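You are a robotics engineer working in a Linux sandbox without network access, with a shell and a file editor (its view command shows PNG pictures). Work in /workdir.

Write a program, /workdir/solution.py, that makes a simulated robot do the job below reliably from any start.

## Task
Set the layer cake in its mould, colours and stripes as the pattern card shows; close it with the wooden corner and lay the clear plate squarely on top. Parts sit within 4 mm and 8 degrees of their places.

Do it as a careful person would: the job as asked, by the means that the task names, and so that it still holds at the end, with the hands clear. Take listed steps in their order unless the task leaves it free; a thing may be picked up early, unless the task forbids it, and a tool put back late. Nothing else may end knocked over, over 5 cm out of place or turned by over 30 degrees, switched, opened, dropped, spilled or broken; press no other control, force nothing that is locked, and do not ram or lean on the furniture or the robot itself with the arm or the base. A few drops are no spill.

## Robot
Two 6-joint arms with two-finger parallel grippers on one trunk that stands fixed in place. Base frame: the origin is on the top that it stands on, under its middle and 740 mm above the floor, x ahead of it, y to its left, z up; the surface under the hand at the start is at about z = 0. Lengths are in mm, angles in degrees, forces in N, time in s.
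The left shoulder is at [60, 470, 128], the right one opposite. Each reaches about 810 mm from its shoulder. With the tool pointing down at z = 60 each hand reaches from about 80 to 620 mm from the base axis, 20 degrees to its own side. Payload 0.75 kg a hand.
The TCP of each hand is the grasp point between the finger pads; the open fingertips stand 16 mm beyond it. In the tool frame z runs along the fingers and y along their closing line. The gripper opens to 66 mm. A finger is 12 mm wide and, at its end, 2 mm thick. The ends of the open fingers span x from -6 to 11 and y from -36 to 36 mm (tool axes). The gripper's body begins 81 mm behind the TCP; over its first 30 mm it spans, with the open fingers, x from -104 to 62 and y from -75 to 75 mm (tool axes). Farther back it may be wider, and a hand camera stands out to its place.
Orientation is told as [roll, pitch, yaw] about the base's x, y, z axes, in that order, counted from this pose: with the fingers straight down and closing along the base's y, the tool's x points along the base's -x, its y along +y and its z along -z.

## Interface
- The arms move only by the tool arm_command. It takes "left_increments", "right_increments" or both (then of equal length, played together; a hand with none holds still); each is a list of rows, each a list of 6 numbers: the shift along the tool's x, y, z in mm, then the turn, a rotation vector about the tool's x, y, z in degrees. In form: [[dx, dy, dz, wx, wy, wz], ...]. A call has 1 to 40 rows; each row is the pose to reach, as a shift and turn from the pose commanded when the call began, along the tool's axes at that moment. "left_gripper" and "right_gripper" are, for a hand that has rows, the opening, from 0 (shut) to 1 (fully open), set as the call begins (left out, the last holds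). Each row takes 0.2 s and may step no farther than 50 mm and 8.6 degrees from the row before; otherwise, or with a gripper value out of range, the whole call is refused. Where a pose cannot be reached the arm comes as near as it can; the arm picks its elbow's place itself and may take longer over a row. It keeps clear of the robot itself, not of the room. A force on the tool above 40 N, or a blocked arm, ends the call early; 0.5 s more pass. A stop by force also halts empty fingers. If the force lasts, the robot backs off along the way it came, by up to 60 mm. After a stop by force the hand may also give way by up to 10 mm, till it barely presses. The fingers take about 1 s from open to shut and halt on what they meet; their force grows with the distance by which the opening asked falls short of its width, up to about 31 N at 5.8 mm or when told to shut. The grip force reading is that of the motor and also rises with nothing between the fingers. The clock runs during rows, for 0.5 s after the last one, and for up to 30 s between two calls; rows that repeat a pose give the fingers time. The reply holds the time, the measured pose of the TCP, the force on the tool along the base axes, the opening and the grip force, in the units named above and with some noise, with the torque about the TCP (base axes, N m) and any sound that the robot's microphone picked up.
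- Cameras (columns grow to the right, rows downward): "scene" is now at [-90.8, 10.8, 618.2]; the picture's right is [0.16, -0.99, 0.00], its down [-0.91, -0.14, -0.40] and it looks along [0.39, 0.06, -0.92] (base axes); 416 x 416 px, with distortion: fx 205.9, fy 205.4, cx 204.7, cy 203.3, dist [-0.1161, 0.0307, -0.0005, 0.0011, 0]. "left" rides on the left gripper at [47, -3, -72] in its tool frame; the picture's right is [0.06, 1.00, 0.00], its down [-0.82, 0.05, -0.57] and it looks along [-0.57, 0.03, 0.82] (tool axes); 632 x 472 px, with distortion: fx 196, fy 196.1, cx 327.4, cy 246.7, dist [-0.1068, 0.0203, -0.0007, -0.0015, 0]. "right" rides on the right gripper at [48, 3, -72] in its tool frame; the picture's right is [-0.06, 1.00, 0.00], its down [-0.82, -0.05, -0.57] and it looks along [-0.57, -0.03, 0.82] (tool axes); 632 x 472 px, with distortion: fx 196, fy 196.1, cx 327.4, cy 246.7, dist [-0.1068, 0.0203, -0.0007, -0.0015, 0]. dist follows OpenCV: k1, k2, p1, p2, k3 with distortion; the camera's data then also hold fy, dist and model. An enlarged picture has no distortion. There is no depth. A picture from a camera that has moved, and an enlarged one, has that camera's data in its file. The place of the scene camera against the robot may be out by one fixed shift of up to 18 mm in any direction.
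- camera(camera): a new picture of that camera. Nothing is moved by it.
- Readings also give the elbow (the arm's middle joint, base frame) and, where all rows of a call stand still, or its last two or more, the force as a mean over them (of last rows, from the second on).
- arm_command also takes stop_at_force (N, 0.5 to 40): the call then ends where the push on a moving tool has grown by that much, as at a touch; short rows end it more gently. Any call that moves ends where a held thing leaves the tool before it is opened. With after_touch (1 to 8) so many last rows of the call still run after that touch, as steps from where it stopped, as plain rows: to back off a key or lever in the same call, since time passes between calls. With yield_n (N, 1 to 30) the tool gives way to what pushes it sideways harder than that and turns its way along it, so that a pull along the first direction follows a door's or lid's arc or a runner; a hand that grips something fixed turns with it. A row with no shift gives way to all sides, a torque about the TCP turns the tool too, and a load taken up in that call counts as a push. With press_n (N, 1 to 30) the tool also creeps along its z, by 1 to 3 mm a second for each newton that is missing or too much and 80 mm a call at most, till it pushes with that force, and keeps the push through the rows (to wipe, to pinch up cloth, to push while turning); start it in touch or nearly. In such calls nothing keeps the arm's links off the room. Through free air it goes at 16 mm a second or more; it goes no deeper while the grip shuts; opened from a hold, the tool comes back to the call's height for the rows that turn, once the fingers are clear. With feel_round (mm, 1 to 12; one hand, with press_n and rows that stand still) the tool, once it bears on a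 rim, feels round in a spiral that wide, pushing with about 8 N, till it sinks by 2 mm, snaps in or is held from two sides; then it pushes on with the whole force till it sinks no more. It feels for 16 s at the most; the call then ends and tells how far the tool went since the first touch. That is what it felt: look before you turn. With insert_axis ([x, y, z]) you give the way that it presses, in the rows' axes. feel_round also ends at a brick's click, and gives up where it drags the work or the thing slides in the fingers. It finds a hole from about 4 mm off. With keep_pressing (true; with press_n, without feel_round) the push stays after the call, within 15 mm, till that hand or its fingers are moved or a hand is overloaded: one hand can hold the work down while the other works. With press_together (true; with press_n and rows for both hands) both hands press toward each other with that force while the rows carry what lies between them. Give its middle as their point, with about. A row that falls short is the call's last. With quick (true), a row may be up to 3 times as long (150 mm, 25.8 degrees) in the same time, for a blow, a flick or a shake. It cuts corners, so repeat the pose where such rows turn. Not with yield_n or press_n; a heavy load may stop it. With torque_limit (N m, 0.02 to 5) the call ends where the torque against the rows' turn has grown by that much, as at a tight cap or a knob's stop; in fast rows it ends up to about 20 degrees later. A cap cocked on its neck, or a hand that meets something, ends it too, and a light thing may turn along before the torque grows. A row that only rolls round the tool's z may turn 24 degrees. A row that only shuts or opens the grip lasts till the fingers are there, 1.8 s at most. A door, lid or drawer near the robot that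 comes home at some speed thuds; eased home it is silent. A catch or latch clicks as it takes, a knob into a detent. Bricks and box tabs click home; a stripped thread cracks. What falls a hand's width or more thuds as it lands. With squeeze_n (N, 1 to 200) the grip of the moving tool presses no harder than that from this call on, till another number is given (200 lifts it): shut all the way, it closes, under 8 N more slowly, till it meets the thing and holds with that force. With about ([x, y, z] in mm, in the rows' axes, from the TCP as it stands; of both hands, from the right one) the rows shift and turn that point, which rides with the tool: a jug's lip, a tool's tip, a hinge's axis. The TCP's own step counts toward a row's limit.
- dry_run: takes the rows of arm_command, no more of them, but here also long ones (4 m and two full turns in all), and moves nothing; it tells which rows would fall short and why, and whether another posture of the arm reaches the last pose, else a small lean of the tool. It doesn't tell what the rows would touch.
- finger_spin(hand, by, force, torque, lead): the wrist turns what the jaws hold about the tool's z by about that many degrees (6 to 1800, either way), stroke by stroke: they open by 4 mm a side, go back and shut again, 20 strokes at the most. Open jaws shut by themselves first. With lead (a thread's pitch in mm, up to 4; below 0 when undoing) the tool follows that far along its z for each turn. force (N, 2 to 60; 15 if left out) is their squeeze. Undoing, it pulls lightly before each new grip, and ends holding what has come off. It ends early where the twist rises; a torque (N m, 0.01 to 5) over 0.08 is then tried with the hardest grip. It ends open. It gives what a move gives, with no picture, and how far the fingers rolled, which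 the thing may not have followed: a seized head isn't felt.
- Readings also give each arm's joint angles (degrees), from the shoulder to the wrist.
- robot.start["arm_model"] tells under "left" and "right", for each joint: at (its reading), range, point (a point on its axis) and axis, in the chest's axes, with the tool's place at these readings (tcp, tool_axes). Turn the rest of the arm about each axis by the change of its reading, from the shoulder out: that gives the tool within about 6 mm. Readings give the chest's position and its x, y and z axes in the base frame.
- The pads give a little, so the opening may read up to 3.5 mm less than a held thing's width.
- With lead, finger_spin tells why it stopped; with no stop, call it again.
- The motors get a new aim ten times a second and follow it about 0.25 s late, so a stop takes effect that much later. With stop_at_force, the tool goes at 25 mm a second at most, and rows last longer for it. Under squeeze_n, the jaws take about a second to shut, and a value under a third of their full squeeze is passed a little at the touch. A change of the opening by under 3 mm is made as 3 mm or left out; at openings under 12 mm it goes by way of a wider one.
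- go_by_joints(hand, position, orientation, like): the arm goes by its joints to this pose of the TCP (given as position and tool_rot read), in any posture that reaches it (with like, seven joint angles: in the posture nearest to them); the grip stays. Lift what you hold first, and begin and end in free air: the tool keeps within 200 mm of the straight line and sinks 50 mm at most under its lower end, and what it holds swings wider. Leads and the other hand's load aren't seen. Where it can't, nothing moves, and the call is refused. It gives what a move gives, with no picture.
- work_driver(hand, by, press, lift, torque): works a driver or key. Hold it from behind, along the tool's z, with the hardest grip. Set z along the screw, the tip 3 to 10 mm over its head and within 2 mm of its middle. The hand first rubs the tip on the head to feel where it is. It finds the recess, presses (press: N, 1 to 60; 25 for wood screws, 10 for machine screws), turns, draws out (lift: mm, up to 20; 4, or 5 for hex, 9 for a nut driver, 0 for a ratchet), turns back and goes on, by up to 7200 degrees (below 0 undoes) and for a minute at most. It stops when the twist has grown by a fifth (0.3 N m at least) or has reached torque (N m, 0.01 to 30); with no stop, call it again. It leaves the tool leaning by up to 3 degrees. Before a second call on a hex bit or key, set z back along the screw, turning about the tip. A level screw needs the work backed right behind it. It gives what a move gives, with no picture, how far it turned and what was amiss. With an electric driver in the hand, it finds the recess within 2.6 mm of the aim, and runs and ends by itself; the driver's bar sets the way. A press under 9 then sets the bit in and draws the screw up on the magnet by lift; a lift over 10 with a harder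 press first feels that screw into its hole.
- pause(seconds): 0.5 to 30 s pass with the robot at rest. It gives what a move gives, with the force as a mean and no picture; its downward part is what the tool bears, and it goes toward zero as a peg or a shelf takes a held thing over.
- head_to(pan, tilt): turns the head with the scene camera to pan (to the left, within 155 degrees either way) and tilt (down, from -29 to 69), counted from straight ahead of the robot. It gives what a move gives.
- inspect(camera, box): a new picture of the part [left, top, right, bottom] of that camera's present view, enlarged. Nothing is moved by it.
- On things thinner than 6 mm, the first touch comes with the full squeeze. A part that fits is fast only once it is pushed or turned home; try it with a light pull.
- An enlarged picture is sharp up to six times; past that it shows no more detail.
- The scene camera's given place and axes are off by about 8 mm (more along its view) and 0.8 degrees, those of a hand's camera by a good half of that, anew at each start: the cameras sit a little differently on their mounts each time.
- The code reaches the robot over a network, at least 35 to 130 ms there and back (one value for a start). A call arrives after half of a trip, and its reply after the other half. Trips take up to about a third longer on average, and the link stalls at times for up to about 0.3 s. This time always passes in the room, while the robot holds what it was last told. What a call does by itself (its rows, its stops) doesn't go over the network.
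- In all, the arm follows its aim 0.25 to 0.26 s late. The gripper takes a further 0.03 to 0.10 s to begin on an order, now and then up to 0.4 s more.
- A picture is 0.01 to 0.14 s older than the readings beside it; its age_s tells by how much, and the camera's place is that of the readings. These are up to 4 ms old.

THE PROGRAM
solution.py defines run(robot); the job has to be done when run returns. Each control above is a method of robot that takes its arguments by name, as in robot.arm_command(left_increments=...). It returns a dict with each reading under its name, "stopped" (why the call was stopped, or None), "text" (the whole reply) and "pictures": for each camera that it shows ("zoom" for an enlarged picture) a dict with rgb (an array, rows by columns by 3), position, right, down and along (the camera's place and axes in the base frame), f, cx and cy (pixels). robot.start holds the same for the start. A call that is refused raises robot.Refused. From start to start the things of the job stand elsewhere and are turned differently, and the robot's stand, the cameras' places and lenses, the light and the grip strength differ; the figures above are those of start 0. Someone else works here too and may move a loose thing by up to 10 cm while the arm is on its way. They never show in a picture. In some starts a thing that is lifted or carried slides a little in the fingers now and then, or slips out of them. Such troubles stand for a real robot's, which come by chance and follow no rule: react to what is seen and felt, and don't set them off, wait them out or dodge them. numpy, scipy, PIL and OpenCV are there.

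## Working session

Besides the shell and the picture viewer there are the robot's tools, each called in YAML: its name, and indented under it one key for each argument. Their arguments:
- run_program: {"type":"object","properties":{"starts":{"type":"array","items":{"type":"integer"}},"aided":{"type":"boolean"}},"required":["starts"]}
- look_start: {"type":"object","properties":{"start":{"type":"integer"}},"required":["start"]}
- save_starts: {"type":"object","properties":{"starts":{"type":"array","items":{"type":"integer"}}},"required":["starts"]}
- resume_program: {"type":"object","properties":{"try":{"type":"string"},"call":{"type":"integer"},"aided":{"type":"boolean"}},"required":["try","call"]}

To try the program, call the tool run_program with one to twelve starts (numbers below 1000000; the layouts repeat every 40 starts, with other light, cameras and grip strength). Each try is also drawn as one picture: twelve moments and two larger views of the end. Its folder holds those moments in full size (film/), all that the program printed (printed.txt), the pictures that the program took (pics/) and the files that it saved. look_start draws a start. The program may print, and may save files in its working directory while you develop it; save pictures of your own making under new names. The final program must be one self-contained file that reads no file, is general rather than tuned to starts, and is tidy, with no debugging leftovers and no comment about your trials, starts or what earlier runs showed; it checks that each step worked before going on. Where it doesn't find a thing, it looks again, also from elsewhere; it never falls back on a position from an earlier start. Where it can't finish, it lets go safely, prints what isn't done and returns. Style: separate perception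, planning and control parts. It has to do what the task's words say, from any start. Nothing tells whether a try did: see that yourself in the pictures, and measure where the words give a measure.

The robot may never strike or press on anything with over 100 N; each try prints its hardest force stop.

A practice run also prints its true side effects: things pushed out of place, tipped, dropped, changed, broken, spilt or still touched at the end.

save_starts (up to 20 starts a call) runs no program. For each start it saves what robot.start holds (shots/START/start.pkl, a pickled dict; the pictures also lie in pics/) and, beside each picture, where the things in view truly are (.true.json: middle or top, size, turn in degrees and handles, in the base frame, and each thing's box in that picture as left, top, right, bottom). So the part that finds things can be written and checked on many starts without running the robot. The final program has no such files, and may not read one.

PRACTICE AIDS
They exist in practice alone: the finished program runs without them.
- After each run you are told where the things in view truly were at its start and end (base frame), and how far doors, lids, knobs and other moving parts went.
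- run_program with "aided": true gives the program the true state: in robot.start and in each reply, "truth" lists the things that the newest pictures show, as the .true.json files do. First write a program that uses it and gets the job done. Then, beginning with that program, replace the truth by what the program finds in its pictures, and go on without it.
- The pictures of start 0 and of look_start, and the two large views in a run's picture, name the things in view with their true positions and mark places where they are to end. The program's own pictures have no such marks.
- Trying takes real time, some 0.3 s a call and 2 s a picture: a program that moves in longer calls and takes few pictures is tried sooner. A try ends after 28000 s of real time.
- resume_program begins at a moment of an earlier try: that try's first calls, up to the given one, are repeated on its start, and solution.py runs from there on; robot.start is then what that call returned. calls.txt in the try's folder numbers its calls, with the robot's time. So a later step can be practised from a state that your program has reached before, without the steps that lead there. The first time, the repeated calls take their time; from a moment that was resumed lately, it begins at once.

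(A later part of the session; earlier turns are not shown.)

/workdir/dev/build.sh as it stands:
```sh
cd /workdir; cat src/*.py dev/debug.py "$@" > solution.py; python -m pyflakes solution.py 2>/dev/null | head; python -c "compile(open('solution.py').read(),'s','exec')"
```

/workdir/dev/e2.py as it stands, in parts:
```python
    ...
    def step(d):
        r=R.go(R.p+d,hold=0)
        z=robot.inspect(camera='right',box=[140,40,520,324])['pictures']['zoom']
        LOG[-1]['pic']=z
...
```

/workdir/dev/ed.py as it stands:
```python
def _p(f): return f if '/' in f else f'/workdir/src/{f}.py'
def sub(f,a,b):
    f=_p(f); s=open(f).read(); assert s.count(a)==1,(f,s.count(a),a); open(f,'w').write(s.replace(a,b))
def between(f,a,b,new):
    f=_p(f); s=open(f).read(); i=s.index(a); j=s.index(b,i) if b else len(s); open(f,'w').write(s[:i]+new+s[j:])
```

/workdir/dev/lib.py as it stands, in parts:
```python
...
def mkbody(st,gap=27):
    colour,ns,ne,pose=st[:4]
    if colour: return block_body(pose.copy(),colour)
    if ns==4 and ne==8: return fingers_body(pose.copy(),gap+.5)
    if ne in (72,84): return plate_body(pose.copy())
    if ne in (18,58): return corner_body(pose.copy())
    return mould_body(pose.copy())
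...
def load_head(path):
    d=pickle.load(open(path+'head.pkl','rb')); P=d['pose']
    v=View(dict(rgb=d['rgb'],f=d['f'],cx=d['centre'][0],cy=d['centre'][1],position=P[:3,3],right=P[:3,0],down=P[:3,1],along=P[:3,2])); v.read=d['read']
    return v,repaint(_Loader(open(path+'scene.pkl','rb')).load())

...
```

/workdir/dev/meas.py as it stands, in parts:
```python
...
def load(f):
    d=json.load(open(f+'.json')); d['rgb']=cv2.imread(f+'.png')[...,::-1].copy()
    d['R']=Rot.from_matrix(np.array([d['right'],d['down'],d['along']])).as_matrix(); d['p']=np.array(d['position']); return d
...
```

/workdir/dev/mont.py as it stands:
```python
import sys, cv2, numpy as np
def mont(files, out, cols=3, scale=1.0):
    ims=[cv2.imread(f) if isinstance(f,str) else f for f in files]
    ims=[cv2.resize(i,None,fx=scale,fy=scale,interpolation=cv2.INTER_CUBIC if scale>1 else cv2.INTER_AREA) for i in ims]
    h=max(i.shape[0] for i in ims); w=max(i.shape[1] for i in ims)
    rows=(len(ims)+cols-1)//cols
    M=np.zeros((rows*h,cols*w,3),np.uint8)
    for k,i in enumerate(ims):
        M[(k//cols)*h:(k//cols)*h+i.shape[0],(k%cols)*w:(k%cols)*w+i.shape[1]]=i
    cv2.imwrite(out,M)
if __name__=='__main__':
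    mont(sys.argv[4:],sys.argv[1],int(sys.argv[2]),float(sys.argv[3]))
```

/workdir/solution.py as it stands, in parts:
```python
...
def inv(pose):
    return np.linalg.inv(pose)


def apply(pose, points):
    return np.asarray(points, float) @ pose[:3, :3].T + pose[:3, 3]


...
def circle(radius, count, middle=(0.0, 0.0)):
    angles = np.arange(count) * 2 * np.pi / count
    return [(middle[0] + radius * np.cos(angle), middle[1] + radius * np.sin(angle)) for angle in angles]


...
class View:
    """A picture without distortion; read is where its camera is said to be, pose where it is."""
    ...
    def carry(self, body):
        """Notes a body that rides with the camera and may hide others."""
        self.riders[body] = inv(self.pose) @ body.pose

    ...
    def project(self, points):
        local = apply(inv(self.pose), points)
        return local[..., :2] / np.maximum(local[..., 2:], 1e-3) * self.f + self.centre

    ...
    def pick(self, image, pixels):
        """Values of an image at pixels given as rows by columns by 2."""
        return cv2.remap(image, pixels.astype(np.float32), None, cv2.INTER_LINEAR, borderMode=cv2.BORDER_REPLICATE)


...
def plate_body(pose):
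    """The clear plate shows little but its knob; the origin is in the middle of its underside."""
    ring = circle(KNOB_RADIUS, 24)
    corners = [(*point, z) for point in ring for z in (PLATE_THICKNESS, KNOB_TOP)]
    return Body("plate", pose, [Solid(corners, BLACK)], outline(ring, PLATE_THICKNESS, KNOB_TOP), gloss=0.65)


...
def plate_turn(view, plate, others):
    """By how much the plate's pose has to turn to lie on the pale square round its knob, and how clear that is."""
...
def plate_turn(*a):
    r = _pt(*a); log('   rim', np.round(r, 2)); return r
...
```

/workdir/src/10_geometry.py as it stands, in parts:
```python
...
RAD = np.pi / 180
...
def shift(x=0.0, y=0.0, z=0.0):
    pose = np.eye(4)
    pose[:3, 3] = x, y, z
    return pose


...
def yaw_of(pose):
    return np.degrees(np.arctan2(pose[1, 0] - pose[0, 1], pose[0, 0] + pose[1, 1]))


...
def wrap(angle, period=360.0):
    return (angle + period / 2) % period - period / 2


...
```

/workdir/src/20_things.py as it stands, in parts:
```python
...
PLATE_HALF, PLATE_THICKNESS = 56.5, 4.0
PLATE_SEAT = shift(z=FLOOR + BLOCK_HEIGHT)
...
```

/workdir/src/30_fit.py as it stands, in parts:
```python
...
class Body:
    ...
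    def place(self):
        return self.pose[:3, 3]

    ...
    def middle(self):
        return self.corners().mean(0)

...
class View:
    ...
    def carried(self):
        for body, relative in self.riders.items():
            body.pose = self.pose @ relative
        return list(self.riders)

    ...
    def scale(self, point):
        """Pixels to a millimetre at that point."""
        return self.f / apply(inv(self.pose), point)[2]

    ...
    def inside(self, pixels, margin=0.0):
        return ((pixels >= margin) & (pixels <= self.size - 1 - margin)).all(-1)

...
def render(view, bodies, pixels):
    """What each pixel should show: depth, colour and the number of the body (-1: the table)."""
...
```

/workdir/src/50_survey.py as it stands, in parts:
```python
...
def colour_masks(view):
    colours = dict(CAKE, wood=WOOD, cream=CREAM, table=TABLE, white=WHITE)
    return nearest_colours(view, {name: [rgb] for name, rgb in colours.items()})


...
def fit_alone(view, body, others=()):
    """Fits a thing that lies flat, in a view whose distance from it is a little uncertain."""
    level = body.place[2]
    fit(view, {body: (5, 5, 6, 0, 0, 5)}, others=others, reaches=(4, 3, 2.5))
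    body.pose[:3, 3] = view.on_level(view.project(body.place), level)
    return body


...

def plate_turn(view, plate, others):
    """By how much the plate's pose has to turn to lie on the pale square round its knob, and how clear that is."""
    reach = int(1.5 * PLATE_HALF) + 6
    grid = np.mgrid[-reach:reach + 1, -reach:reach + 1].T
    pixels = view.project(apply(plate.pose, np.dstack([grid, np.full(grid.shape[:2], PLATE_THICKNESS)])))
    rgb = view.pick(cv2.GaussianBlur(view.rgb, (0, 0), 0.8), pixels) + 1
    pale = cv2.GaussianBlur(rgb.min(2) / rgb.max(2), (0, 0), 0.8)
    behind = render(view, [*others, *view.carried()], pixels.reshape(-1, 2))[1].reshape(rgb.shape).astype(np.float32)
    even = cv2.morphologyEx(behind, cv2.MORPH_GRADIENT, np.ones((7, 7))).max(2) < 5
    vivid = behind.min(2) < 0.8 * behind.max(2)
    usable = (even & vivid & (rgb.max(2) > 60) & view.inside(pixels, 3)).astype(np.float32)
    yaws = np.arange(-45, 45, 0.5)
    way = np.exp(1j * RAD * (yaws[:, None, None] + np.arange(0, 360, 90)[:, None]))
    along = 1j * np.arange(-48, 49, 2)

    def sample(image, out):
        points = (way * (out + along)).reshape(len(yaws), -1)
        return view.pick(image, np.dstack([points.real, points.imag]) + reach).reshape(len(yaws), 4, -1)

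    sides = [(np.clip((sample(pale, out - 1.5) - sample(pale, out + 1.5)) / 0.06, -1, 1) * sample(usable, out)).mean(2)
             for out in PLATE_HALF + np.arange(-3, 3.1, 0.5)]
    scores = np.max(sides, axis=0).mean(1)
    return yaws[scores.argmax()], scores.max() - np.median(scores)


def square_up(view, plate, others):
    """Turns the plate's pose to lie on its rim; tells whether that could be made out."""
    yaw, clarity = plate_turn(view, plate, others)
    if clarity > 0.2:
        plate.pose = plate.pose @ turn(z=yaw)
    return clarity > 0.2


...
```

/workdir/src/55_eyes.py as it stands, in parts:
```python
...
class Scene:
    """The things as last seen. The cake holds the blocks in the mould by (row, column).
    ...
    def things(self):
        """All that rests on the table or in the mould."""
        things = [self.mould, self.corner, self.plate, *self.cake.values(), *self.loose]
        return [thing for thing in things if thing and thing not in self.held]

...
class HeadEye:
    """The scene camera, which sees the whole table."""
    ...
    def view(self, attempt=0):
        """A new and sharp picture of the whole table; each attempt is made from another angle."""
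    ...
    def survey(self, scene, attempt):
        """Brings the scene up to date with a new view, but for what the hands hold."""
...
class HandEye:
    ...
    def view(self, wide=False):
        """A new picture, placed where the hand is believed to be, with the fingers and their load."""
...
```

resume_program:
  try: "040_start84"
  call: 622

```text
start 84: the program ran to its end; ended at 1147 s after 263 calls; force stops 0; side effects: none; picture: runs/043_start84/film.png
truly, at the start (base frame, mm): cake mould middle [253.0, 59.0, 26.0], turned -76.0 degrees; striped cake block middle [273.0, 355.0, 27.0], turned 9.0 degrees; striped cake block middle [360.0, -340.0, 27.0], turned -84.0 degrees; striped cake block middle [346.0, 233.0, 27.0], turned -89.0 degrees; striped cake block middle [269.0, 418.0, 27.0], turned 13.0 degrees; striped cake block middle [342.0, 296.0, 27.0], turned -83.0 degrees; striped cake block middle [292.0, -215.0, 27.0], turned -93.0 degrees; striped cake block middle [280.0, 229.0, 27.0], turned 7.0 degrees; striped cake block middle [358.0, -214.0, 27.0], turned 10.0 degrees; striped cake block middle [357.0, -151.0, 27.0], turned -95.0 degrees; striped cake block middle [294.0, -341.0, 27.0], turned -95.0 degrees; striped cake block middle [291.0, -152.0, 27.0], turned -2.0 degrees; striped cake block middle [359.0, -277.0, 27.0], turned -90.0 degrees; striped cake block middle [338.0, 359.0, 27.0], turned -79.0 degrees; striped cake block middle [276.0, 292.0, 27.0], turned -78.0 degrees; striped cake block middle [335.0, 422.0, 27.0], turned -82.0 degrees
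truly, at the end (base frame, mm): cake mould middle [253.0, 59.0, 26.0], turned -76.0 degrees; striped cake block middle [284.0, 110.0, 46.0], turned 104.0 degrees; striped cake block middle [276.0, 23.0, 46.0], turned -76.0 degrees; striped cake block middle [210.0, 63.0, 46.0], turned -77.0 degrees; striped cake block middle [204.0, 90.0, 46.0], turned 13.0 degrees; striped cake block middle [257.0, 103.0, 46.0], turned 14.0 degrees; striped cake block middle [270.0, 49.0, 46.0], turned -167.0 degrees; striped cake block middle [263.0, 76.0, 46.0], turned -76.0 degrees; striped cake block middle [216.0, 36.0, 46.0], turned 14.0 degrees; striped cake block middle [289.0, 83.0, 46.0], turned 14.0 degrees; striped cake block middle [243.0, 43.0, 46.0], turned -76.0 degrees; striped cake block middle [237.0, 69.0, 46.0], turned 14.0 degrees; striped cake block middle [250.0, 16.0, 46.0], turned 14.0 degrees; striped cake block middle [304.0, 29.0, 46.0], turned 14.0 degrees; striped cake block middle [297.0, 56.0, 46.0], turned 104.0 degrees; striped cake block middle [230.0, 96.0, 46.0], turned -76.0 degrees
The cake is set, closed and covered.
```

```bash
cd /workdir; cp dev/final_041.py solution.py; cd dev; cat > t32.py <<'EOF'
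from lib import *
def load_rim(f):
    d=pickle.load(open(f,'rb')); P=d['pose']
    v=View(dict(rgb=d['rgb'],f=d['f'],cx=d['centre'][0],cy=d['centre'][1],position=P[:3,3],right=P[:3,0],down=P[:3,1],along=P[:3,2]))
    for s in d['riders']: v.carry(mkbody(s,d['gap']))
    return v,plate_body(d['plate']),[mkbody(s) for s in d['bodies']],d
def rect(v,plate,k=.4,R=75):
    g=np.mgrid[-R:R:k,-R:R:k]; P=np.dstack([-g[0],-g[1],np.full(g[0].shape,4.)])
    im=v.pick(np.clip(v.rgb[...,::-1]*1.3,0,255).astype(np.uint8),v.project(apply(plate.pose,P)))
    for sx in (-1,1):
        for sy in (-1,1):
            for a,b in ((56.5,40),(40,56.5)): cv2.circle(im,(int((R+sx*a)/k),int((R+sy*b)/k)),1,(255,0,255),-1)
    return im
if __name__=='__main__':
    ims=[]
    for run in ('042_start76','043_start84'):
        row=''
        for f in sorted(glob.glob(f'/workdir/runs/{run}/rims/*.pkl')):
            v,p,B,d=load_rim(f); loc=inv(d['mould'])@p.pose; y,c=plate_turn(v,p,B)
            row+=f" {y:5.1f}/{c:.2f}"
            if d['tag']=='head': print(f"{d['th']:4}",row); row=''; ims.append(rect(v,p,.62))
    mont(ims,'/workdir/view/b.png',8,1)
EOF
python t32.py
```

```text
   3    1.5/0.71   0.0/0.55   0.0/0.49  -1.0/0.41  -1.5/0.47  -1.5/0.38  -2.0/0.35  -1.5/0.44  -2.5/0.46
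  -5   -1.5/0.45  -1.5/0.44  -2.0/0.51  -2.0/0.43   1.5/0.38   4.5/0.28   4.0/0.35   4.0/0.32   4.0/0.37
   8    3.0/0.36   2.0/0.36   3.5/0.41   2.0/0.45  -3.0/0.33  -3.0/0.28  -2.5/0.21  -6.5/0.32  -7.5/0.41
 -12   -4.5/0.33  -4.5/0.30  -7.0/0.31  -3.5/0.37   3.0/0.20  12.0/0.23  12.0/0.23   5.5/0.25   5.0/0.21
  22    7.0/0.23   5.5/0.24  10.5/0.23   1.0/0.24  -3.0/0.15  -2.0/0.11  -2.0/0.13  -1.5/0.15   0.0/0.18
  42   -1.0/0.16  -1.0/0.19  -3.0/0.15   0.0/0.19   1.0/0.09   1.0/0.12   1.0/0.16  -0.5/0.14  -1.0/0.16
  -2   -0.5/0.14  -1.0/0.17  -1.0/0.22   0.0/0.10   0.0/0.40   1.5/0.49   2.0/0.50   1.5/0.63   1.5/0.38
   0    0.5/0.42   0.0/0.40   1.0/0.56   0.0/0.47   0.5/0.43   0.5/0.40   0.0/0.40   0.0/0.60  -0.5/0.50
  -3    1.0/0.72   0.0/0.59  -1.0/0.51   0.0/0.46   2.0/0.50   2.0/0.35   2.0/0.27   1.5/0.47   1.5/0.29
   5    2.0/0.41   2.0/0.51   2.5/0.48   2.0/0.42  -2.0/0.33  -2.0/0.30  -2.0/0.31  -2.0/0.32  -4.0/0.29
  -8   -2.5/0.36  -2.0/0.33  -3.0/0.34  -1.5/0.32   3.0/0.30   8.5/0.28   8.5/0.30   5.5/0.36   7.0/0.23
  12    6.0/0.32   6.0/0.30   7.5/0.34   4.0/0.34   0.0/0.16  -2.0/0.22   0.0/0.22  -3.5/0.23  -4.5/0.30
 -25   -3.0/0.21  -4.0/0.20  -3.5/0.16   0.5/0.25   1.5/0.19   2.5/0.12   6.5/0.09   7.0/0.12   1.0/0.20
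  -6   25.0/0.10  24.5/0.09   2.0/0.09   2.0/0.21   2.5/0.45   2.5/0.34   3.0/0.27   4.5/0.48   5.0/0.29
   2    4.5/0.42   5.0/0.39   5.0/0.45   3.0/0.34   1.0/0.33   0.0/0.36  -1.0/0.42   0.5/0.43   1.0/0.28
   0    0.5/0.43  -0.5/0.47  -1.0/0.40  -0.5/0.41   0.5/0.43   0.5/0.41   0.0/0.49   1.5/0.57   0.5/0.34
```

View /workdir/view/b.png

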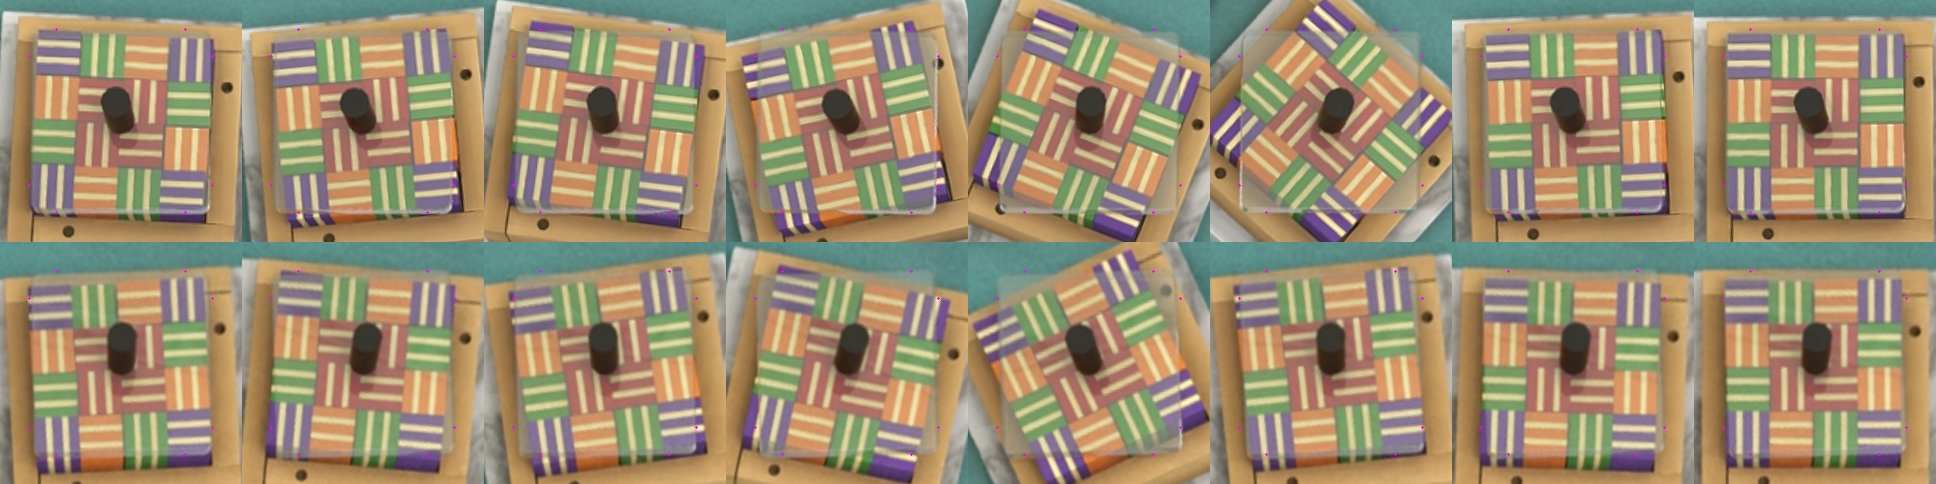

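```bash
cd /workdir/dev; cat > t33.py <<'EOF'
from t32 import *
def prep(view,plate,others,k=2):
    reach=int(1.5*PLATE_HALF)+6
    grid=np.mgrid[-reach*k:reach*k+1,-reach*k:reach*k+1].T/k
    pixels=view.project(apply(plate.pose,np.dstack([grid,np.full(grid.shape[:2],PLATE_THICKNESS)])))
    rgb=view.pick(cv2.GaussianBlur(view.rgb,(0,0),.7),pixels)+1
    behind=render(view,[*others,*view.carried()],pixels.reshape(-1,2))[1].reshape(rgb.shape).astype(np.float32)
    return dict(rgb=rgb,behind=behind,inside=view.inside(pixels,3),k=k,reach=reach,scale=view.scale(plate.place))
def score(P,d=1.0,m=3.0,blur=.5,full=.06,span=2.5,joint=False,reg=None,lo=-1):
    rgb,behind,k,reach=P['rgb'],P['behind'],P['k'],P['reach']
    pale=cv2.GaussianBlur(rgb.min(2)/rgb.max(2),(0,0),blur*k)
    exp=behind.min(2)/behind.max(2)+behind.max(2)/1000
    usable=((behind.min(2)<0.8*behind.max(2))&(rgb.max(2)>60)&P['inside']).astype(np.float32)
    yaws=np.arange(-45,45,.5); way=np.exp(1j*RAD*(yaws[:,None,None]+np.arange(0,360,90)[:,None])); along=1j*np.arange(-49,50,2)
    outs=np.arange(-span-5,span+5.1,.5)
    def sample(image,mode=cv2.INTER_LINEAR):
        pts=(way[None]*(PLATE_HALF+outs[:,None,None,None]+along)).reshape(len(outs)*len(yaws),-1)
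        return cv2.remap(image,((np.dstack([pts.real,pts.imag])+reach)*k).astype(np.float32),None,mode).reshape(len(outs),len(yaws),4,-1)
    from scipy.ndimage import maximum_filter1d as mx, minimum_filter1d as mn
    p,e,u=sample(pale),sample(exp,cv2.INTER_NEAREST),sample(usable)
    n=int(4*m)+1; even=(mx(e,n,0)-mn(e,n,0))<.02
    j=int(2*d); step=np.clip((np.roll(p,j,0)-np.roll(p,-j,0))/full,lo,1)
    w=(even*mn(u,2*j+1,0))[10:-10]; S=(step[10:-10]*w).mean(3)
    if joint:
        n=len(S); s=[np.max([S[a,:,i]+S[b,:,i+2] for a in range(n) for b in range(n) if abs(a+b-(n-1))<=joint],0) for i in (0,1)]
        sc=(s[0]+s[1])/4
    else: sc=S.max(0).mean(1)
    return yaws,sc
def data():
    try: return pickle.load(open('/tmp/rims.pkl','rb'))
    except FileNotFoundError: pass
    D=[]
    for run in ('042_start76','043_start84'):
        for f in sorted(glob.glob(f'/workdir/runs/{run}/rims/*.pkl')):
            v,p,B,d=load_rim(f); loc=inv(d['mould'])@p.pose
            D.append(dict(prep(v,p,B),tag=d['tag'],th=wrap(yaw_of(loc),90),z=loc[2,3],f=f,held=len(d['riders'])>1))
    pickle.dump(D,open('/tmp/rims.pkl','wb')); return D
def test(D,show=False,**k):
    R=[]
    for P in D:
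        y,s=score(P,**k); b=s.argmax(); far=np.abs(wrap(y-y[b],90))>5
        R.append((y[b],s[b]-np.median(s),P['th'],P['tag']=='head',s[b]-s[far].max(),P['z']))
    R=np.array(R); e=np.abs(R[:,0])
    print(k,'hand: >1.5:',(e[R[:,3]==0]>1.5).sum(),'>3:',(e[R[:,3]==0]>3).sum(),' head >1.5:',(e[R[:,3]==1]>1.5).sum(),'>3:',(e[R[:,3]==1]>3).sum(),'clar good q',np.percentile(R[e<=1.5,1],[0,10,50]).round(2),'bad max',R[e>3,1].max(initial=0).round(2))
    if show:
        for r in R.reshape(-1,9,6): print(f'{r[-1,2]:4.0f}',*[f'{a[0]:5.1f}/{a[1]:.2f}' for a in r])
if __name__=='__main__':
    D=data()
    test(D,show=True)
    for k in (dict(m=2.5),dict(m=3.5),dict(m=4),dict(joint=3),dict(d=.5,m=2,full=.04,blur=.4),dict(d=1.5,m=4)): test(D,**k)
EOF
time python t33.py
```

```text
{} hand: >1.5: 41 >3: 10  head >1.5: 8 >3: 3 clar good q [0.19 0.25 0.36] bad max 0.57
   3   1.0/0.77   0.0/0.63   0.0/0.57   0.5/0.49  -1.5/0.50  -1.5/0.39  -2.0/0.39  -2.0/0.47  -3.0/0.39
  -5  -2.0/0.47  -1.5/0.41  -2.0/0.56  -1.5/0.48   1.0/0.42   1.5/0.24   2.5/0.32   3.5/0.38   3.5/0.39
   8   2.5/0.38   1.5/0.34   2.5/0.37   0.5/0.49  -1.5/0.37  -1.5/0.32  -0.5/0.26  -2.5/0.31  -7.5/0.37
 -12  -2.5/0.32  -2.5/0.30  -3.0/0.29  -2.0/0.42   0.5/0.27  -0.5/0.25   0.0/0.25  -1.5/0.35  -1.5/0.38
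  22  -1.0/0.31  -0.5/0.30  -0.5/0.26   0.0/0.31  -2.0/0.26   0.5/0.19  -2.0/0.21  -1.0/0.27  -0.5/0.31
  42  -0.5/0.28  -1.5/0.31  -0.5/0.26   0.5/0.27   0.0/0.21  -0.5/0.23   0.0/0.25   0.0/0.30   0.5/0.32
  -2   0.0/0.31  -0.5/0.31   0.5/0.34   0.5/0.20   0.5/0.41   1.0/0.56   0.0/0.54   1.5/0.71   2.0/0.39
   0   0.5/0.45   0.5/0.42   1.0/0.55   0.0/0.55   0.0/0.48   0.0/0.44  -0.5/0.45   0.0/0.70  -0.5/0.37
  -3   1.5/0.78   0.0/0.66  -0.5/0.58   1.5/0.52   1.0/0.55   1.5/0.31   2.0/0.31   1.5/0.42   2.5/0.32
   5   3.0/0.36   2.5/0.44   2.5/0.48   1.5/0.47  -0.5/0.36  -0.5/0.34   0.5/0.35   0.5/0.34  -2.5/0.33
  -8  -1.5/0.37   0.0/0.33   0.5/0.34   0.5/0.35   1.5/0.36   3.0/0.31   3.0/0.32   4.5/0.39   1.0/0.31
  12   4.0/0.33   4.5/0.27   3.5/0.30   2.0/0.38   0.5/0.27   1.5/0.29   1.5/0.28   1.0/0.29   2.0/0.35
 -25   1.0/0.24  -2.0/0.23   1.5/0.21   0.5/0.30   2.5/0.31   1.5/0.25   3.5/0.22   2.5/0.37   1.0/0.43
  -6   2.5/0.31   2.5/0.28   4.0/0.27   1.5/0.32   2.5/0.52   2.5/0.39   2.5/0.33   4.0/0.57   5.5/0.46
   2   3.5/0.46   3.0/0.41   4.5/0.42   3.0/0.38   1.0/0.39   1.0/0.40  -0.5/0.41   1.0/0.42   1.5/0.28
   0   0.5/0.39   0.5/0.41  -0.5/0.39   1.0/0.45   1.0/0.43   1.0/0.42   1.0/0.55   1.0/0.54   0.5/0.29
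{'m': 2.5} hand: >1.5: 37 >3: 6  head >1.5: 7 >3: 4 clar good q [0.21 0.28 0.4 ] bad max 0.6
{'m': 3.5} hand: >1.5: 45 >3: 12  head >1.5: 7 >3: 2 clar good q [0.17 0.22 0.32] bad max 0.47
{'m': 4} hand: >1.5: 45 >3: 15  head >1.5: 8 >3: 3 clar good q [0.14 0.18 0.26] bad max 0.42
{'joint': 3} hand: >1.5: 41 >3: 8  head >1.5: 7 >3: 3 clar good q [0.18 0.24 0.32] bad max 0.55
{'d': 0.5, 'm': 2, 'full': 0.04, 'blur': 0.4} hand: >1.5: 36 >3: 4  head >1.5: 8 >3: 3 clar good q [0.25 0.33 0.43] bad max 0.63
{'d': 1.5, 'm': 4} hand: >1.5: 53 >3: 20  head >1.5: 9 >3: 3 clar good q [0.15 0.19 0.26] bad max 0.46
real	2m49.589s
user	3m6.054s
sys	0m13.978s
```

```bash
cd /workdir/dev; cat > t34.py <<'EOF'
from t33 import *
D=data(); ims=[]
for i in (26,72+9*5+7,72+9*3+1):
    P=D[i]; rgb=P['rgb'][40:-40,40:-40]; pale=cv2.GaussianBlur(rgb.min(2)/rgb.max(2),(0,0),1)
    up=lambda a:cv2.resize(np.clip(a,0,255).astype(np.uint8),(430,430),interpolation=cv2.INTER_CUBIC)
    ims+=[up(rgb[...,::-1]*1.3),up(np.dstack([(pale-.25)*500]*3)),up(P['behind'][40:-40,40:-40,::-1])]
mont(ims,'/workdir/view/b.png',3,1)
EOF
python t34.py
```

```text
(no output)
```

View /workdir/view/b.png

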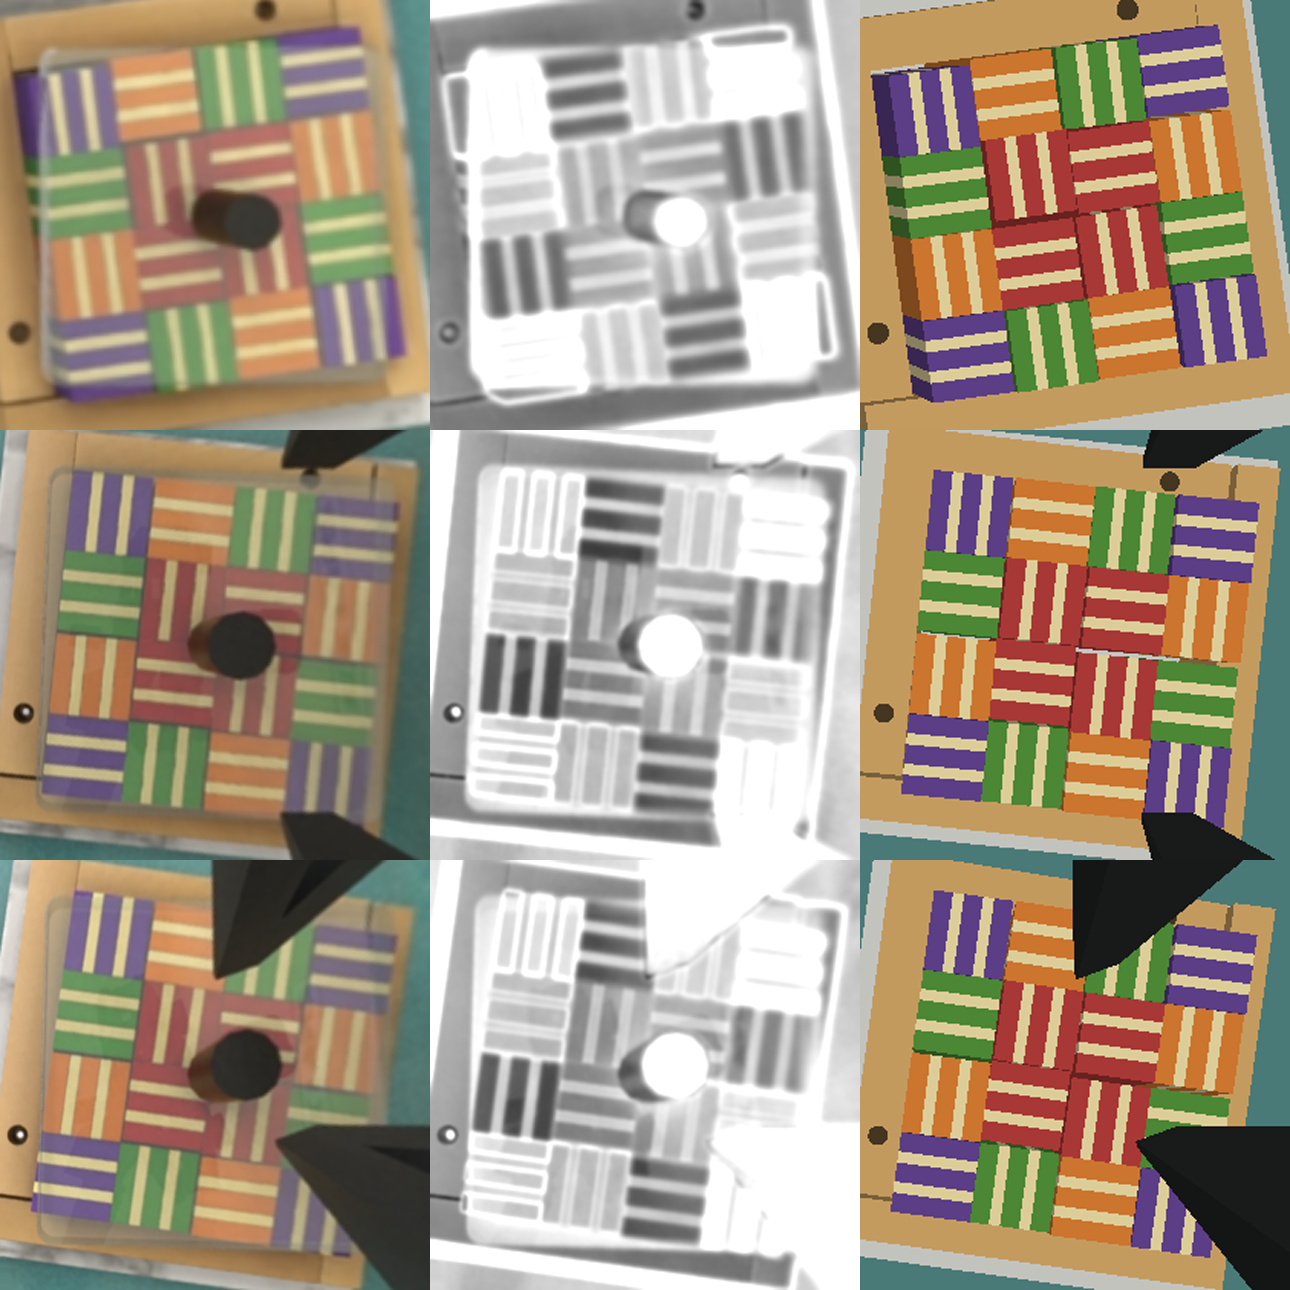

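```bash
cd /workdir/dev; cat > t35.py <<'EOF'
from t33 import *
import t33
def score(P,blur=.6,m=1.5,low=.008,cone=.95,width=.7,span=2.5,feat='pale'):
    rgb,behind,k,reach=P['rgb'],P['behind'],P['k'],P['reach']
    grid=(np.mgrid[-reach*k:reach*k+1,-reach*k:reach*k+1].T/k)@[1,1j]
    pale=cv2.GaussianBlur(rgb.min(2)/rgb.max(2),(0,0),blur*k)
    down,right=np.gradient(pale,1/k)
    crest=cv2.Canny(*(np.int16(1e4*a) for a in (right,down)),low*1e4,low*1e4,L2gradient=True)>0
    n=int(2*m*k)+1
    even=cv2.morphologyEx(behind,cv2.MORPH_GRADIENT,np.ones((n,n))).max(2)<5
    usable=crest&even&(behind.min(2)<.8*behind.max(2))&(rgb.max(2)>60)&P['inside']
    points,outward=grid[usable],-(right+1j*down)[usable]; outward/=abs(outward)
    yaws=np.arange(-45,45,.5); outs=PLATE_HALF+np.arange(-span,span+.1,.5); sc=[]
    for yaw in yaws:
        t=0
        for way in np.exp(-1j*RAD*(yaw+np.arange(0,360,90))):
            local=points*way; ch=((outward*way).real>cone)&(abs(local.imag)<50)
            t+=np.exp(-.5*((local.real[ch,None]-outs)/width)**2).sum(0).max()
        sc.append(t/(400*k))
    return yaws,np.array(sc)
t33.score=score
if __name__=='__main__':
    D=data()
    test(D,show=True)
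    for k in (dict(m=2),dict(m=2.5),dict(m=1),dict(width=.5),dict(low=.015),dict(blur=1,m=2),dict(cone=.985)): test(D,**k)
EOF
time python t35.py
```

```text
{} hand: >1.5: 31 >3: 0  head >1.5: 7 >3: 1 clar good q [0.19 0.28 0.39] bad max 0.18
   3   0.5/0.76  -0.5/0.58   0.0/0.54   0.0/0.48   0.0/0.45  -0.5/0.36  -0.5/0.40   0.0/0.44  -1.5/0.29
  -5   0.0/0.44  -0.5/0.39   0.0/0.42   0.0/0.45   0.0/0.43   0.0/0.28   0.0/0.34   0.0/0.40   1.0/0.32
   8   0.0/0.40   0.0/0.38   0.0/0.35   0.0/0.51   0.0/0.37   0.0/0.36  -0.5/0.31  -0.5/0.43  -0.5/0.38
 -12  -0.5/0.42  -0.5/0.39  -0.5/0.33  -0.5/0.43  -0.5/0.32  -0.5/0.32  -0.5/0.30  -0.5/0.39  -0.5/0.29
  22  -0.5/0.36  -0.5/0.35  -1.0/0.31   0.0/0.36  -0.5/0.28  -0.5/0.22  -0.5/0.24  -0.5/0.31  -0.5/0.33
  42  -0.5/0.28  -0.5/0.33  -1.0/0.28  -0.5/0.29  -0.5/0.20  -0.5/0.22  -0.5/0.25  -0.5/0.25  -0.5/0.29
  -2  -0.5/0.25  -0.5/0.29  -0.5/0.29   0.0/0.19   0.5/0.50   0.0/0.54   0.0/0.52   0.5/0.61   0.5/0.41
   0   0.5/0.54   0.5/0.44   0.5/0.46   0.5/0.55   0.5/0.47   0.5/0.44   0.0/0.44   0.5/0.68   0.5/0.27
  -3   1.0/0.80  -0.5/0.64  -0.5/0.56   0.5/0.49   0.5/0.52   0.5/0.37   1.0/0.40   1.5/0.43   3.0/0.17
   5   1.5/0.36   1.5/0.39   1.0/0.55   1.5/0.46   1.5/0.41   1.5/0.45   1.0/0.44   1.5/0.44   2.5/0.32
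  -8   1.5/0.46   1.5/0.41   1.5/0.46   1.5/0.41   1.5/0.41   1.5/0.39   1.5/0.42   2.0/0.49   1.5/0.22
  12   2.0/0.40   2.0/0.34   1.5/0.36   1.5/0.43   1.5/0.35   1.5/0.36   1.5/0.37   1.5/0.42   2.0/0.34
 -25   1.5/0.37   1.5/0.33   1.5/0.33   2.5/0.37   2.0/0.33   2.0/0.24   2.0/0.21   2.0/0.33   2.0/0.32
  -6   2.0/0.27   2.0/0.23   2.0/0.23   2.0/0.38   2.0/0.55   2.0/0.41   2.0/0.42   2.5/0.59   3.0/0.27
   2   2.5/0.47   2.5/0.43   2.5/0.48   2.5/0.43   2.5/0.39   2.0/0.44   2.0/0.49   2.0/0.43   2.5/0.24
   0   2.0/0.37   2.0/0.39   2.0/0.45   2.0/0.42   2.0/0.43   2.0/0.51   1.5/0.60   2.0/0.57   5.0/0.18
{'m': 2} hand: >1.5: 28 >3: 0  head >1.5: 6 >3: 1 clar good q [0.14 0.22 0.33] bad max 0.17
{'m': 2.5} hand: >1.5: 28 >3: 0  head >1.5: 3 >3: 0 clar good q [0.   0.17 0.25] bad max 0.0
{'m': 1} hand: >1.5: 32 >3: 0  head >1.5: 7 >3: 0 clar good q [0.23 0.32 0.44] bad max 0.0
{'width': 0.5} hand: >1.5: 31 >3: 0  head >1.5: 6 >3: 0 clar good q [0.16 0.25 0.37] bad max 0.0
{'low': 0.015} hand: >1.5: 31 >3: 0  head >1.5: 7 >3: 1 clar good q [0.22 0.29 0.4 ] bad max 0.17
{'blur': 1, 'm': 2} hand: >1.5: 31 >3: 0  head >1.5: 7 >3: 1 clar good q [0.13 0.22 0.34] bad max 0.16
{'cone': 0.985} hand: >1.5: 31 >3: 0  head >1.5: 6 >3: 0 clar good q [0.17 0.26 0.39] bad max 0.0
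real	1m41.574s
user	1m38.379s
sys	0m4.443s
```

```bash
cd /workdir; python - <<'EOF'
s=open('src/50_survey.py').read(); i=s.index('def plate_turn'); j=s.index('def square_up'); open('dev/old_turn.py','w').write(s[i:j].replace('def plate_turn','def old_turn'))
exec(open('dev/ed.py').read())
between('50_survey','def plate_turn','def square_up','''def rim_points(view, plate, others):
    """Points round the knob at which the picture gets less pale, as at the plate's rim, and the ways in which it does.

    Both are complex numbers in the plate's plane. Edges of the things that show through the plate are left out.
    """
    def pixels_of(points):
        local = np.dstack([points.real, points.imag, np.full(points.shape, PLATE_THICKNESS)])
        return view.project(apply(plate.pose, local))

    steps = np.arange(-1.5 * PLATE_HALF, 1.5 * PLATE_HALF, 0.5)
    grid = steps + 1j * steps[:, None]
    rgb = view.pick(cv2.GaussianBlur(view.rgb, (0, 0), 0.7), pixels_of(grid)) + 1
    fall_y, fall_x = np.gradient(cv2.GaussianBlur(-1e4 * rgb.min(2) / rgb.max(2), (0, 0), 1.2), 0.5)
    crests = cv2.Canny(np.int16(fall_x), np.int16(fall_y), 80, 80, L2gradient=True) > 0
    crests &= (rgb.max(2) > 60) & view.inside(pixels_of(grid), 3)
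    points, ways = grid[crests], np.exp(1j * np.arctan2(fall_y, fall_x)[crests])
    probes = pixels_of(points + np.linspace(-1.5, 1.5, 5)[:, None] * ways).reshape(-1, 2)
    behind = render(view, [*others, *view.carried()], probes)[1].reshape(5, len(points), 3)
    is_rim = (np.ptp(behind, axis=0).max(1) < 5) & (behind[0].min(1) < 0.8 * behind[0].max(1))
    return points[is_rim], ways[is_rim]


def plate_turn(view, plate, others):
    """By how much the plate's pose has to turn to lie on its rim, and what share of the rim shows that."""
    points, ways = rim_points(view, plate, others)
    headings, shares = np.arange(-45, 315, 0.5), []
    for back in np.exp(-1j * RAD * headings):
        side = (points * back)[(ways * back).real > 0.95]
        misses = side.real[np.abs(side.imag) < 50, None] - PLATE_HALF - np.arange(-2.5, 2.6, 0.5)
        shares.append(np.exp(-misses ** 2).sum(0).max() / 200)
    scores = np.reshape(shares, (4, -1)).mean(0)
    return headings[scores.argmax()], scores.max() - np.median(scores)


''')
EOF
cd dev; cat > t36.py <<'EOF'
from t32 import *
import time
exec(open('old_turn.py').read())
if sys.argv[1]=='a':
    for run in ('042_start76','043_start84'):
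        row=''; t=time.time()
        for f in sorted(glob.glob(f'/workdir/runs/{run}/rims/*.pkl')):
            v,p,B,d=load_rim(f); y,c=plate_turn(v,p,B); row+=f" {y:4.1f}/{c:.2f}"
            if d['tag']=='head': print(f"{d['th']:4}",row); row=''
        print((time.time()-t)/72)
else:
    R=[]
    for run in sorted(glob.glob('/workdir/runs/0[234]*')):
        fs=sorted(glob.glob(run+'/looks/*head.pkl'))
        if os.path.basename(run)[:3] not in ('028','033','034','039','040') or len(fs)<2: continue
        v,_=load_head(fs[0][:-8]); _,sc=load_head(fs[-1][:-8]); masks=colour_masks(v)
        s=Scene(); s.pattern=sc.pattern; h=object.__new__(HeadEye); h.correction=np.eye(4); h.view=lambda a=0:v
        keep=plate_turn; globals_=HeadEye.survey.__globals__; globals_['plate_turn']=old_turn; h.survey(s,0); globals_['plate_turn']=keep
        if not s.plate: print('no plate',run); continue
        B=[t for t in s.things() if t is not s.plate]; p=fit_alone(v,plate_body(s.plate.pose),B)
        null=[plate_turn(v,plate_body(q),B)[1] for q in (shift(60,-150)@p.pose,s.mould.pose@PLATE_SEAT,shift(*s.loose[0].place[:2],0),shift(*s.corner.middle[:2],0))]
        R.append((*old_turn(v,p,B),*plate_turn(v,p,B),max(null)))
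    R=np.array(R); print(len(R),'old clarity',np.percentile(R[:,1],[0,10,50]),'new',np.sort(R[:,3])[:8],np.median(R[:,3]),'diff',np.sort(abs(R[:,0]-R[:,2]))[-6:],'null',np.sort(R[:,4])[-6:])
EOF
python t36.py a & python t36.py b; wait
```

```text
   3   0.5/0.76 -0.5/0.61  0.0/0.53  0.0/0.48  0.0/0.49  0.0/0.38 -0.5/0.42 -0.5/0.48 -0.5/0.32
  -5  -0.5/0.49  0.0/0.41 -0.5/0.44  0.0/0.48  0.0/0.45 -0.5/0.29  0.0/0.34  0.5/0.42  0.5/0.35
   8   0.5/0.43  0.5/0.40  0.0/0.37 -0.5/0.52 -0.5/0.41 -0.5/0.37 -0.5/0.34 -0.5/0.50 -0.5/0.42
 -12  -0.5/0.47 -0.5/0.42 -0.5/0.36 -0.5/0.45 -0.5/0.37 -0.5/0.35 -0.5/0.34 -0.5/0.44 -0.5/0.32
  22  -0.5/0.41 -0.5/0.39 -0.5/0.37 -1.0/0.38 -0.5/0.33 -0.5/0.30 -0.5/0.30 -0.5/0.36 -0.5/0.38
  42  -0.5/0.34 -0.5/0.39 -0.5/0.33 -0.5/0.34 -0.5/0.26 -0.5/0.28 -0.5/0.30 -0.5/0.31 -0.5/0.35
  -2  -0.5/0.32 -0.5/0.33 -0.5/0.35  0.0/0.23  0.5/0.51  0.0/0.55  0.0/0.51  0.5/0.61  0.5/0.46
   0   0.5/0.57  0.0/0.47  0.5/0.50  0.5/0.57  0.5/0.46  0.5/0.46  0.0/0.45  0.5/0.67  0.5/0.29
0.253085282113817
  -3   1.0/0.81 -0.5/0.65 -0.5/0.56  0.5/0.50  0.5/0.55  0.5/0.37  0.5/0.42  1.5/0.44  3.0/0.18
   5   1.5/0.38  1.5/0.41  1.0/0.57  1.5/0.49  1.5/0.43  1.5/0.47  1.0/0.46  1.5/0.48  2.5/0.37
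  -8   1.5/0.49  1.5/0.45  1.5/0.50  1.5/0.41  1.5/0.45  1.5/0.42  1.5/0.44  2.0/0.51  2.5/0.26
  12   2.0/0.40  2.0/0.36  1.5/0.38  1.5/0.46  1.5/0.36  1.5/0.40  1.5/0.42  1.5/0.47  1.5/0.36
 -25   1.5/0.43  1.5/0.38  1.5/0.39  2.5/0.38  2.0/0.38  2.0/0.30  2.0/0.25  2.0/0.37  2.0/0.33
  -6   2.0/0.31  2.5/0.27  2.0/0.28  2.0/0.41  2.0/0.57  2.0/0.44  2.0/0.44  2.5/0.61  3.0/0.32
   2   2.5/0.50  2.5/0.46  2.5/0.52  2.5/0.46  2.5/0.41  2.0/0.46  2.0/0.50  2.5/0.48  2.5/0.25
   0   2.0/0.38  2.0/0.40  2.0/0.44  2.0/0.44  2.0/0.46  2.0/0.54  1.5/0.61  2.0/0.59  1.5/0.21
0.22069628371132743
60 old clarity [0.77 0.81 0.84] new [0.86 0.87 0.88 0.88 0.88 0.88 0.89 0.89] 0.9168560833998336 diff [1.5 1.5 1.5 1.5 1.5 1.5] null [0.19 0.19 0.19 0.19 0.2  0.21]
```

```bash
cd /workdir; python dev/lint.py; sh dev/build.sh; cd dev; python endcheck.py 041 040 039 | awk '{print $1, $(NF-7), $(NF-6), $(NF-3), $(NF-2), $NF}' | paste - - -
```

```text
once: ['run']
attrs never read set()
no doc: ['__init__', '__init__', '__init__']
041_start10176: plate 1.0 turn 1.5 0.34)	041_start11297: plate 1.1 turn 5.5 0.16)	041_start1208: plate 0.4 turn 0.5 0.33)
041_start12418: plate 1.3 turn 5.0 0.34)	041_start13539: plate 1.2 turn -0.5 0.44)	041_start2329: plate 0.7 turn 1.0 0.21)
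041_start3450: plate 0.4 turn 0.5 0.43)	041_start4571: plate 0.8 turn 1.0 0.29)	041_start5692: plate 0.7 turn 1.5 0.21)
041_start6813: plate 0.8 turn -1.0 0.53)	041_start7934: plate 0.5 turn 1.0 0.33)	041_start9055: plate 0.5 turn 0.5 0.35)
040_start76: plate 0.6 turn 0.5 0.20)	040_start77: plate 1.1 turn 0.5 0.24)	040_start78: plate 0.9 turn 0.5 0.38)
040_start79: plate 1.9 turn 1.0 0.40)	040_start80: plate 1.2 turn 2.5 0.44)	040_start81: plate 0.8 turn -1.5 0.33)
040_start82: plate 1.0 turn 0.0 0.27)	040_start83: plate 0.4 turn 0.5 0.50)	040_start84: plate 1.0 turn 4.5 0.14)
040_start85: plate 0.5 turn -0.5 0.18)	040_start86: plate 1.0 turn -1.0 0.41)	040_start87: plate 1.1 turn -1.5 0.29)
039_start64: plate 1.2 turn 0.5 0.23)	039_start65: plate 0.5 turn 1.0 0.37)	039_start66: plate 1.0 turn 0.5 0.34)
039_start67: plate 0.2 turn -0.5 0.26)	039_start68: plate 0.9 turn 0.5 0.32)	039_start69: plate 0.6 turn -0.5 0.22)
039_start70: plate 0.4 turn 0.0 0.50)	039_start71: plate 0.5 turn 0.0 0.30)	039_start72: plate 0.9 turn 1.5 0.30)
039_start73: plate 1.7 turn -0.5 0.26)	039_start74: plate 0.8 turn 3.0 0.29)	039_start75: plate 0.5 turn -0.5 0.25)
```

run_program:
  starts: [12418,74]

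```text
start 12418: the program ran to its end; ended at 902 s after 658 calls; force stops 0; side effects: none; picture: runs/044_start12418/film.png
truly, at the start (base frame, mm): cake mould middle [247.0, 34.0, 26.0], turned -88.0 degrees; striped cake block middle [211.0, 356.0, 27.0], turned 13.0 degrees; striped cake block middle [322.0, -314.0, 27.0], turned -79.0 degrees; striped cake block middle [292.0, 239.0, 27.0], turned -85.0 degrees; striped cake block middle [203.0, 418.0, 27.0], turned 17.0 degrees; striped cake block middle [284.0, 302.0, 27.0], turned -79.0 degrees; striped cake block middle [243.0, -195.0, 27.0], turned -88.0 degrees; striped cake block middle [227.0, 231.0, 27.0], turned 11.0 degrees; striped cake block middle [309.0, -189.0, 27.0], turned 15.0 degrees; striped cake block middle [302.0, -126.0, 27.0], turned -90.0 degrees; striped cake block middle [256.0, -321.0, 27.0], turned -90.0 degrees; striped cake block middle [237.0, -133.0, 27.0], turned 3.0 degrees; striped cake block middle [315.0, -251.0, 27.0], turned -85.0 degrees; striped cake block middle [276.0, 364.0, 27.0], turned -75.0 degrees; striped cake block middle [219.0, 293.0, 27.0], turned -74.0 degrees; striped cake block middle [268.0, 426.0, 27.0], turned -78.0 degrees
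truly, at the end (base frame, mm): cake mould middle [247.0, 34.0, 26.0], turned -88.0 degrees; striped cake block middle [286.0, 77.0, 46.0], turned 91.0 degrees; striped cake block middle [262.0, -6.0, 46.0], turned -87.0 degrees; striped cake block middle [235.0, -8.0, 46.0], turned -178.0 degrees; striped cake block middle [204.0, 73.0, 46.0], turned 2.0 degrees; striped cake block middle [258.0, 76.0, 46.0], turned 2.0 degrees; striped cake block middle [263.0, 21.0, 46.0], turned 3.0 degrees; striped cake block middle [232.0, 47.0, 46.0], turned 2.0 degrees; striped cake block middle [206.0, 19.0, 46.0], turned 3.0 degrees; striped cake block middle [288.0, 50.0, 46.0], turned 2.0 degrees; striped cake block middle [260.0, 48.0, 46.0], turned -88.0 degrees; striped cake block middle [234.0, 19.0, 46.0], turned 92.0 degrees; striped cake block middle [205.0, 46.0, 46.0], turned -88.0 degrees; striped cake block middle [290.0, -5.0, 46.0], turned 3.0 degrees; striped cake block middle [290.0, 23.0, 46.0], turned 92.0 degrees; striped cake block middle [231.0, 74.0, 46.0], turned -88.0 degrees
Looking again, as the red block isn't where it was.
The cake is set, closed and covered.

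start 74: the program ran to its end; ended at 866 s after 659 calls; force stops 0; side effects: none; picture: runs/044_start74/film.png
truly, at the start (base frame, mm): cake mould middle [248.0, -75.0, 26.0], turned -88.0 degrees; striped cake block middle [218.0, 254.0, 27.0], turned 10.0 degrees; striped cake block middle [275.0, -440.0, 27.0], turned -95.0 degrees; striped cake block middle [293.0, 133.0, 27.0], turned -88.0 degrees; striped cake block middle [214.0, 317.0, 27.0], turned 13.0 degrees; striped cake block middle [288.0, 196.0, 27.0], turned -83.0 degrees; striped cake block middle [232.0, -305.0, 27.0], turned -104.0 degrees; striped cake block middle [227.0, 129.0, 27.0], turned 8.0 degrees; striped cake block middle [297.0, -316.0, 27.0], turned -1.0 degrees; striped cake block middle [308.0, -254.0, 27.0], turned -106.0 degrees; striped cake block middle [210.0, -429.0, 27.0], turned -106.0 degrees; striped cake block middle [243.0, -243.0, 27.0], turned -13.0 degrees; striped cake block middle [286.0, -378.0, 27.0], turned -101.0 degrees; striped cake block middle [284.0, 259.0, 27.0], turned -78.0 degrees; striped cake block middle [223.0, 192.0, 27.0], turned -78.0 degrees; striped cake block middle [280.0, 322.0, 27.0], turned -81.0 degrees
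truly, at the end (base frame, mm): cake mould middle [248.0, -75.0, 26.0], turned -88.0 degrees; striped cake block middle [205.0, -35.0, 46.0], turned 2.0 degrees; striped cake block middle [289.0, -59.0, 46.0], turned 2.0 degrees; striped cake block middle [206.0, -62.0, 46.0], turned -88.0 degrees; striped cake block middle [209.0, -117.0, 46.0], turned -88.0 degrees; striped cake block middle [260.0, -33.0, 46.0], turned 2.0 degrees; striped cake block middle [233.0, -61.0, 46.0], turned 2.0 degrees; striped cake block middle [260.0, -61.0, 46.0], turned -87.0 degrees; striped cake block middle [207.0, -89.0, 46.0], turned 2.0 degrees; striped cake block middle [264.0, -115.0, 46.0], turned -87.0 degrees; striped cake block middle [235.0, -89.0, 46.0], turned -87.0 degrees; striped cake block middle [262.0, -88.0, 46.0], turned 3.0 degrees; striped cake block middle [236.0, -116.0, 46.0], turned 3.0 degrees; striped cake block middle [288.0, -32.0, 46.0], turned -87.0 degrees; striped cake block middle [290.0, -86.0, 46.0], turned 93.0 degrees; striped cake block middle [232.0, -34.0, 46.0], turned -89.0 degrees
The cake is set, closed and covered.
```

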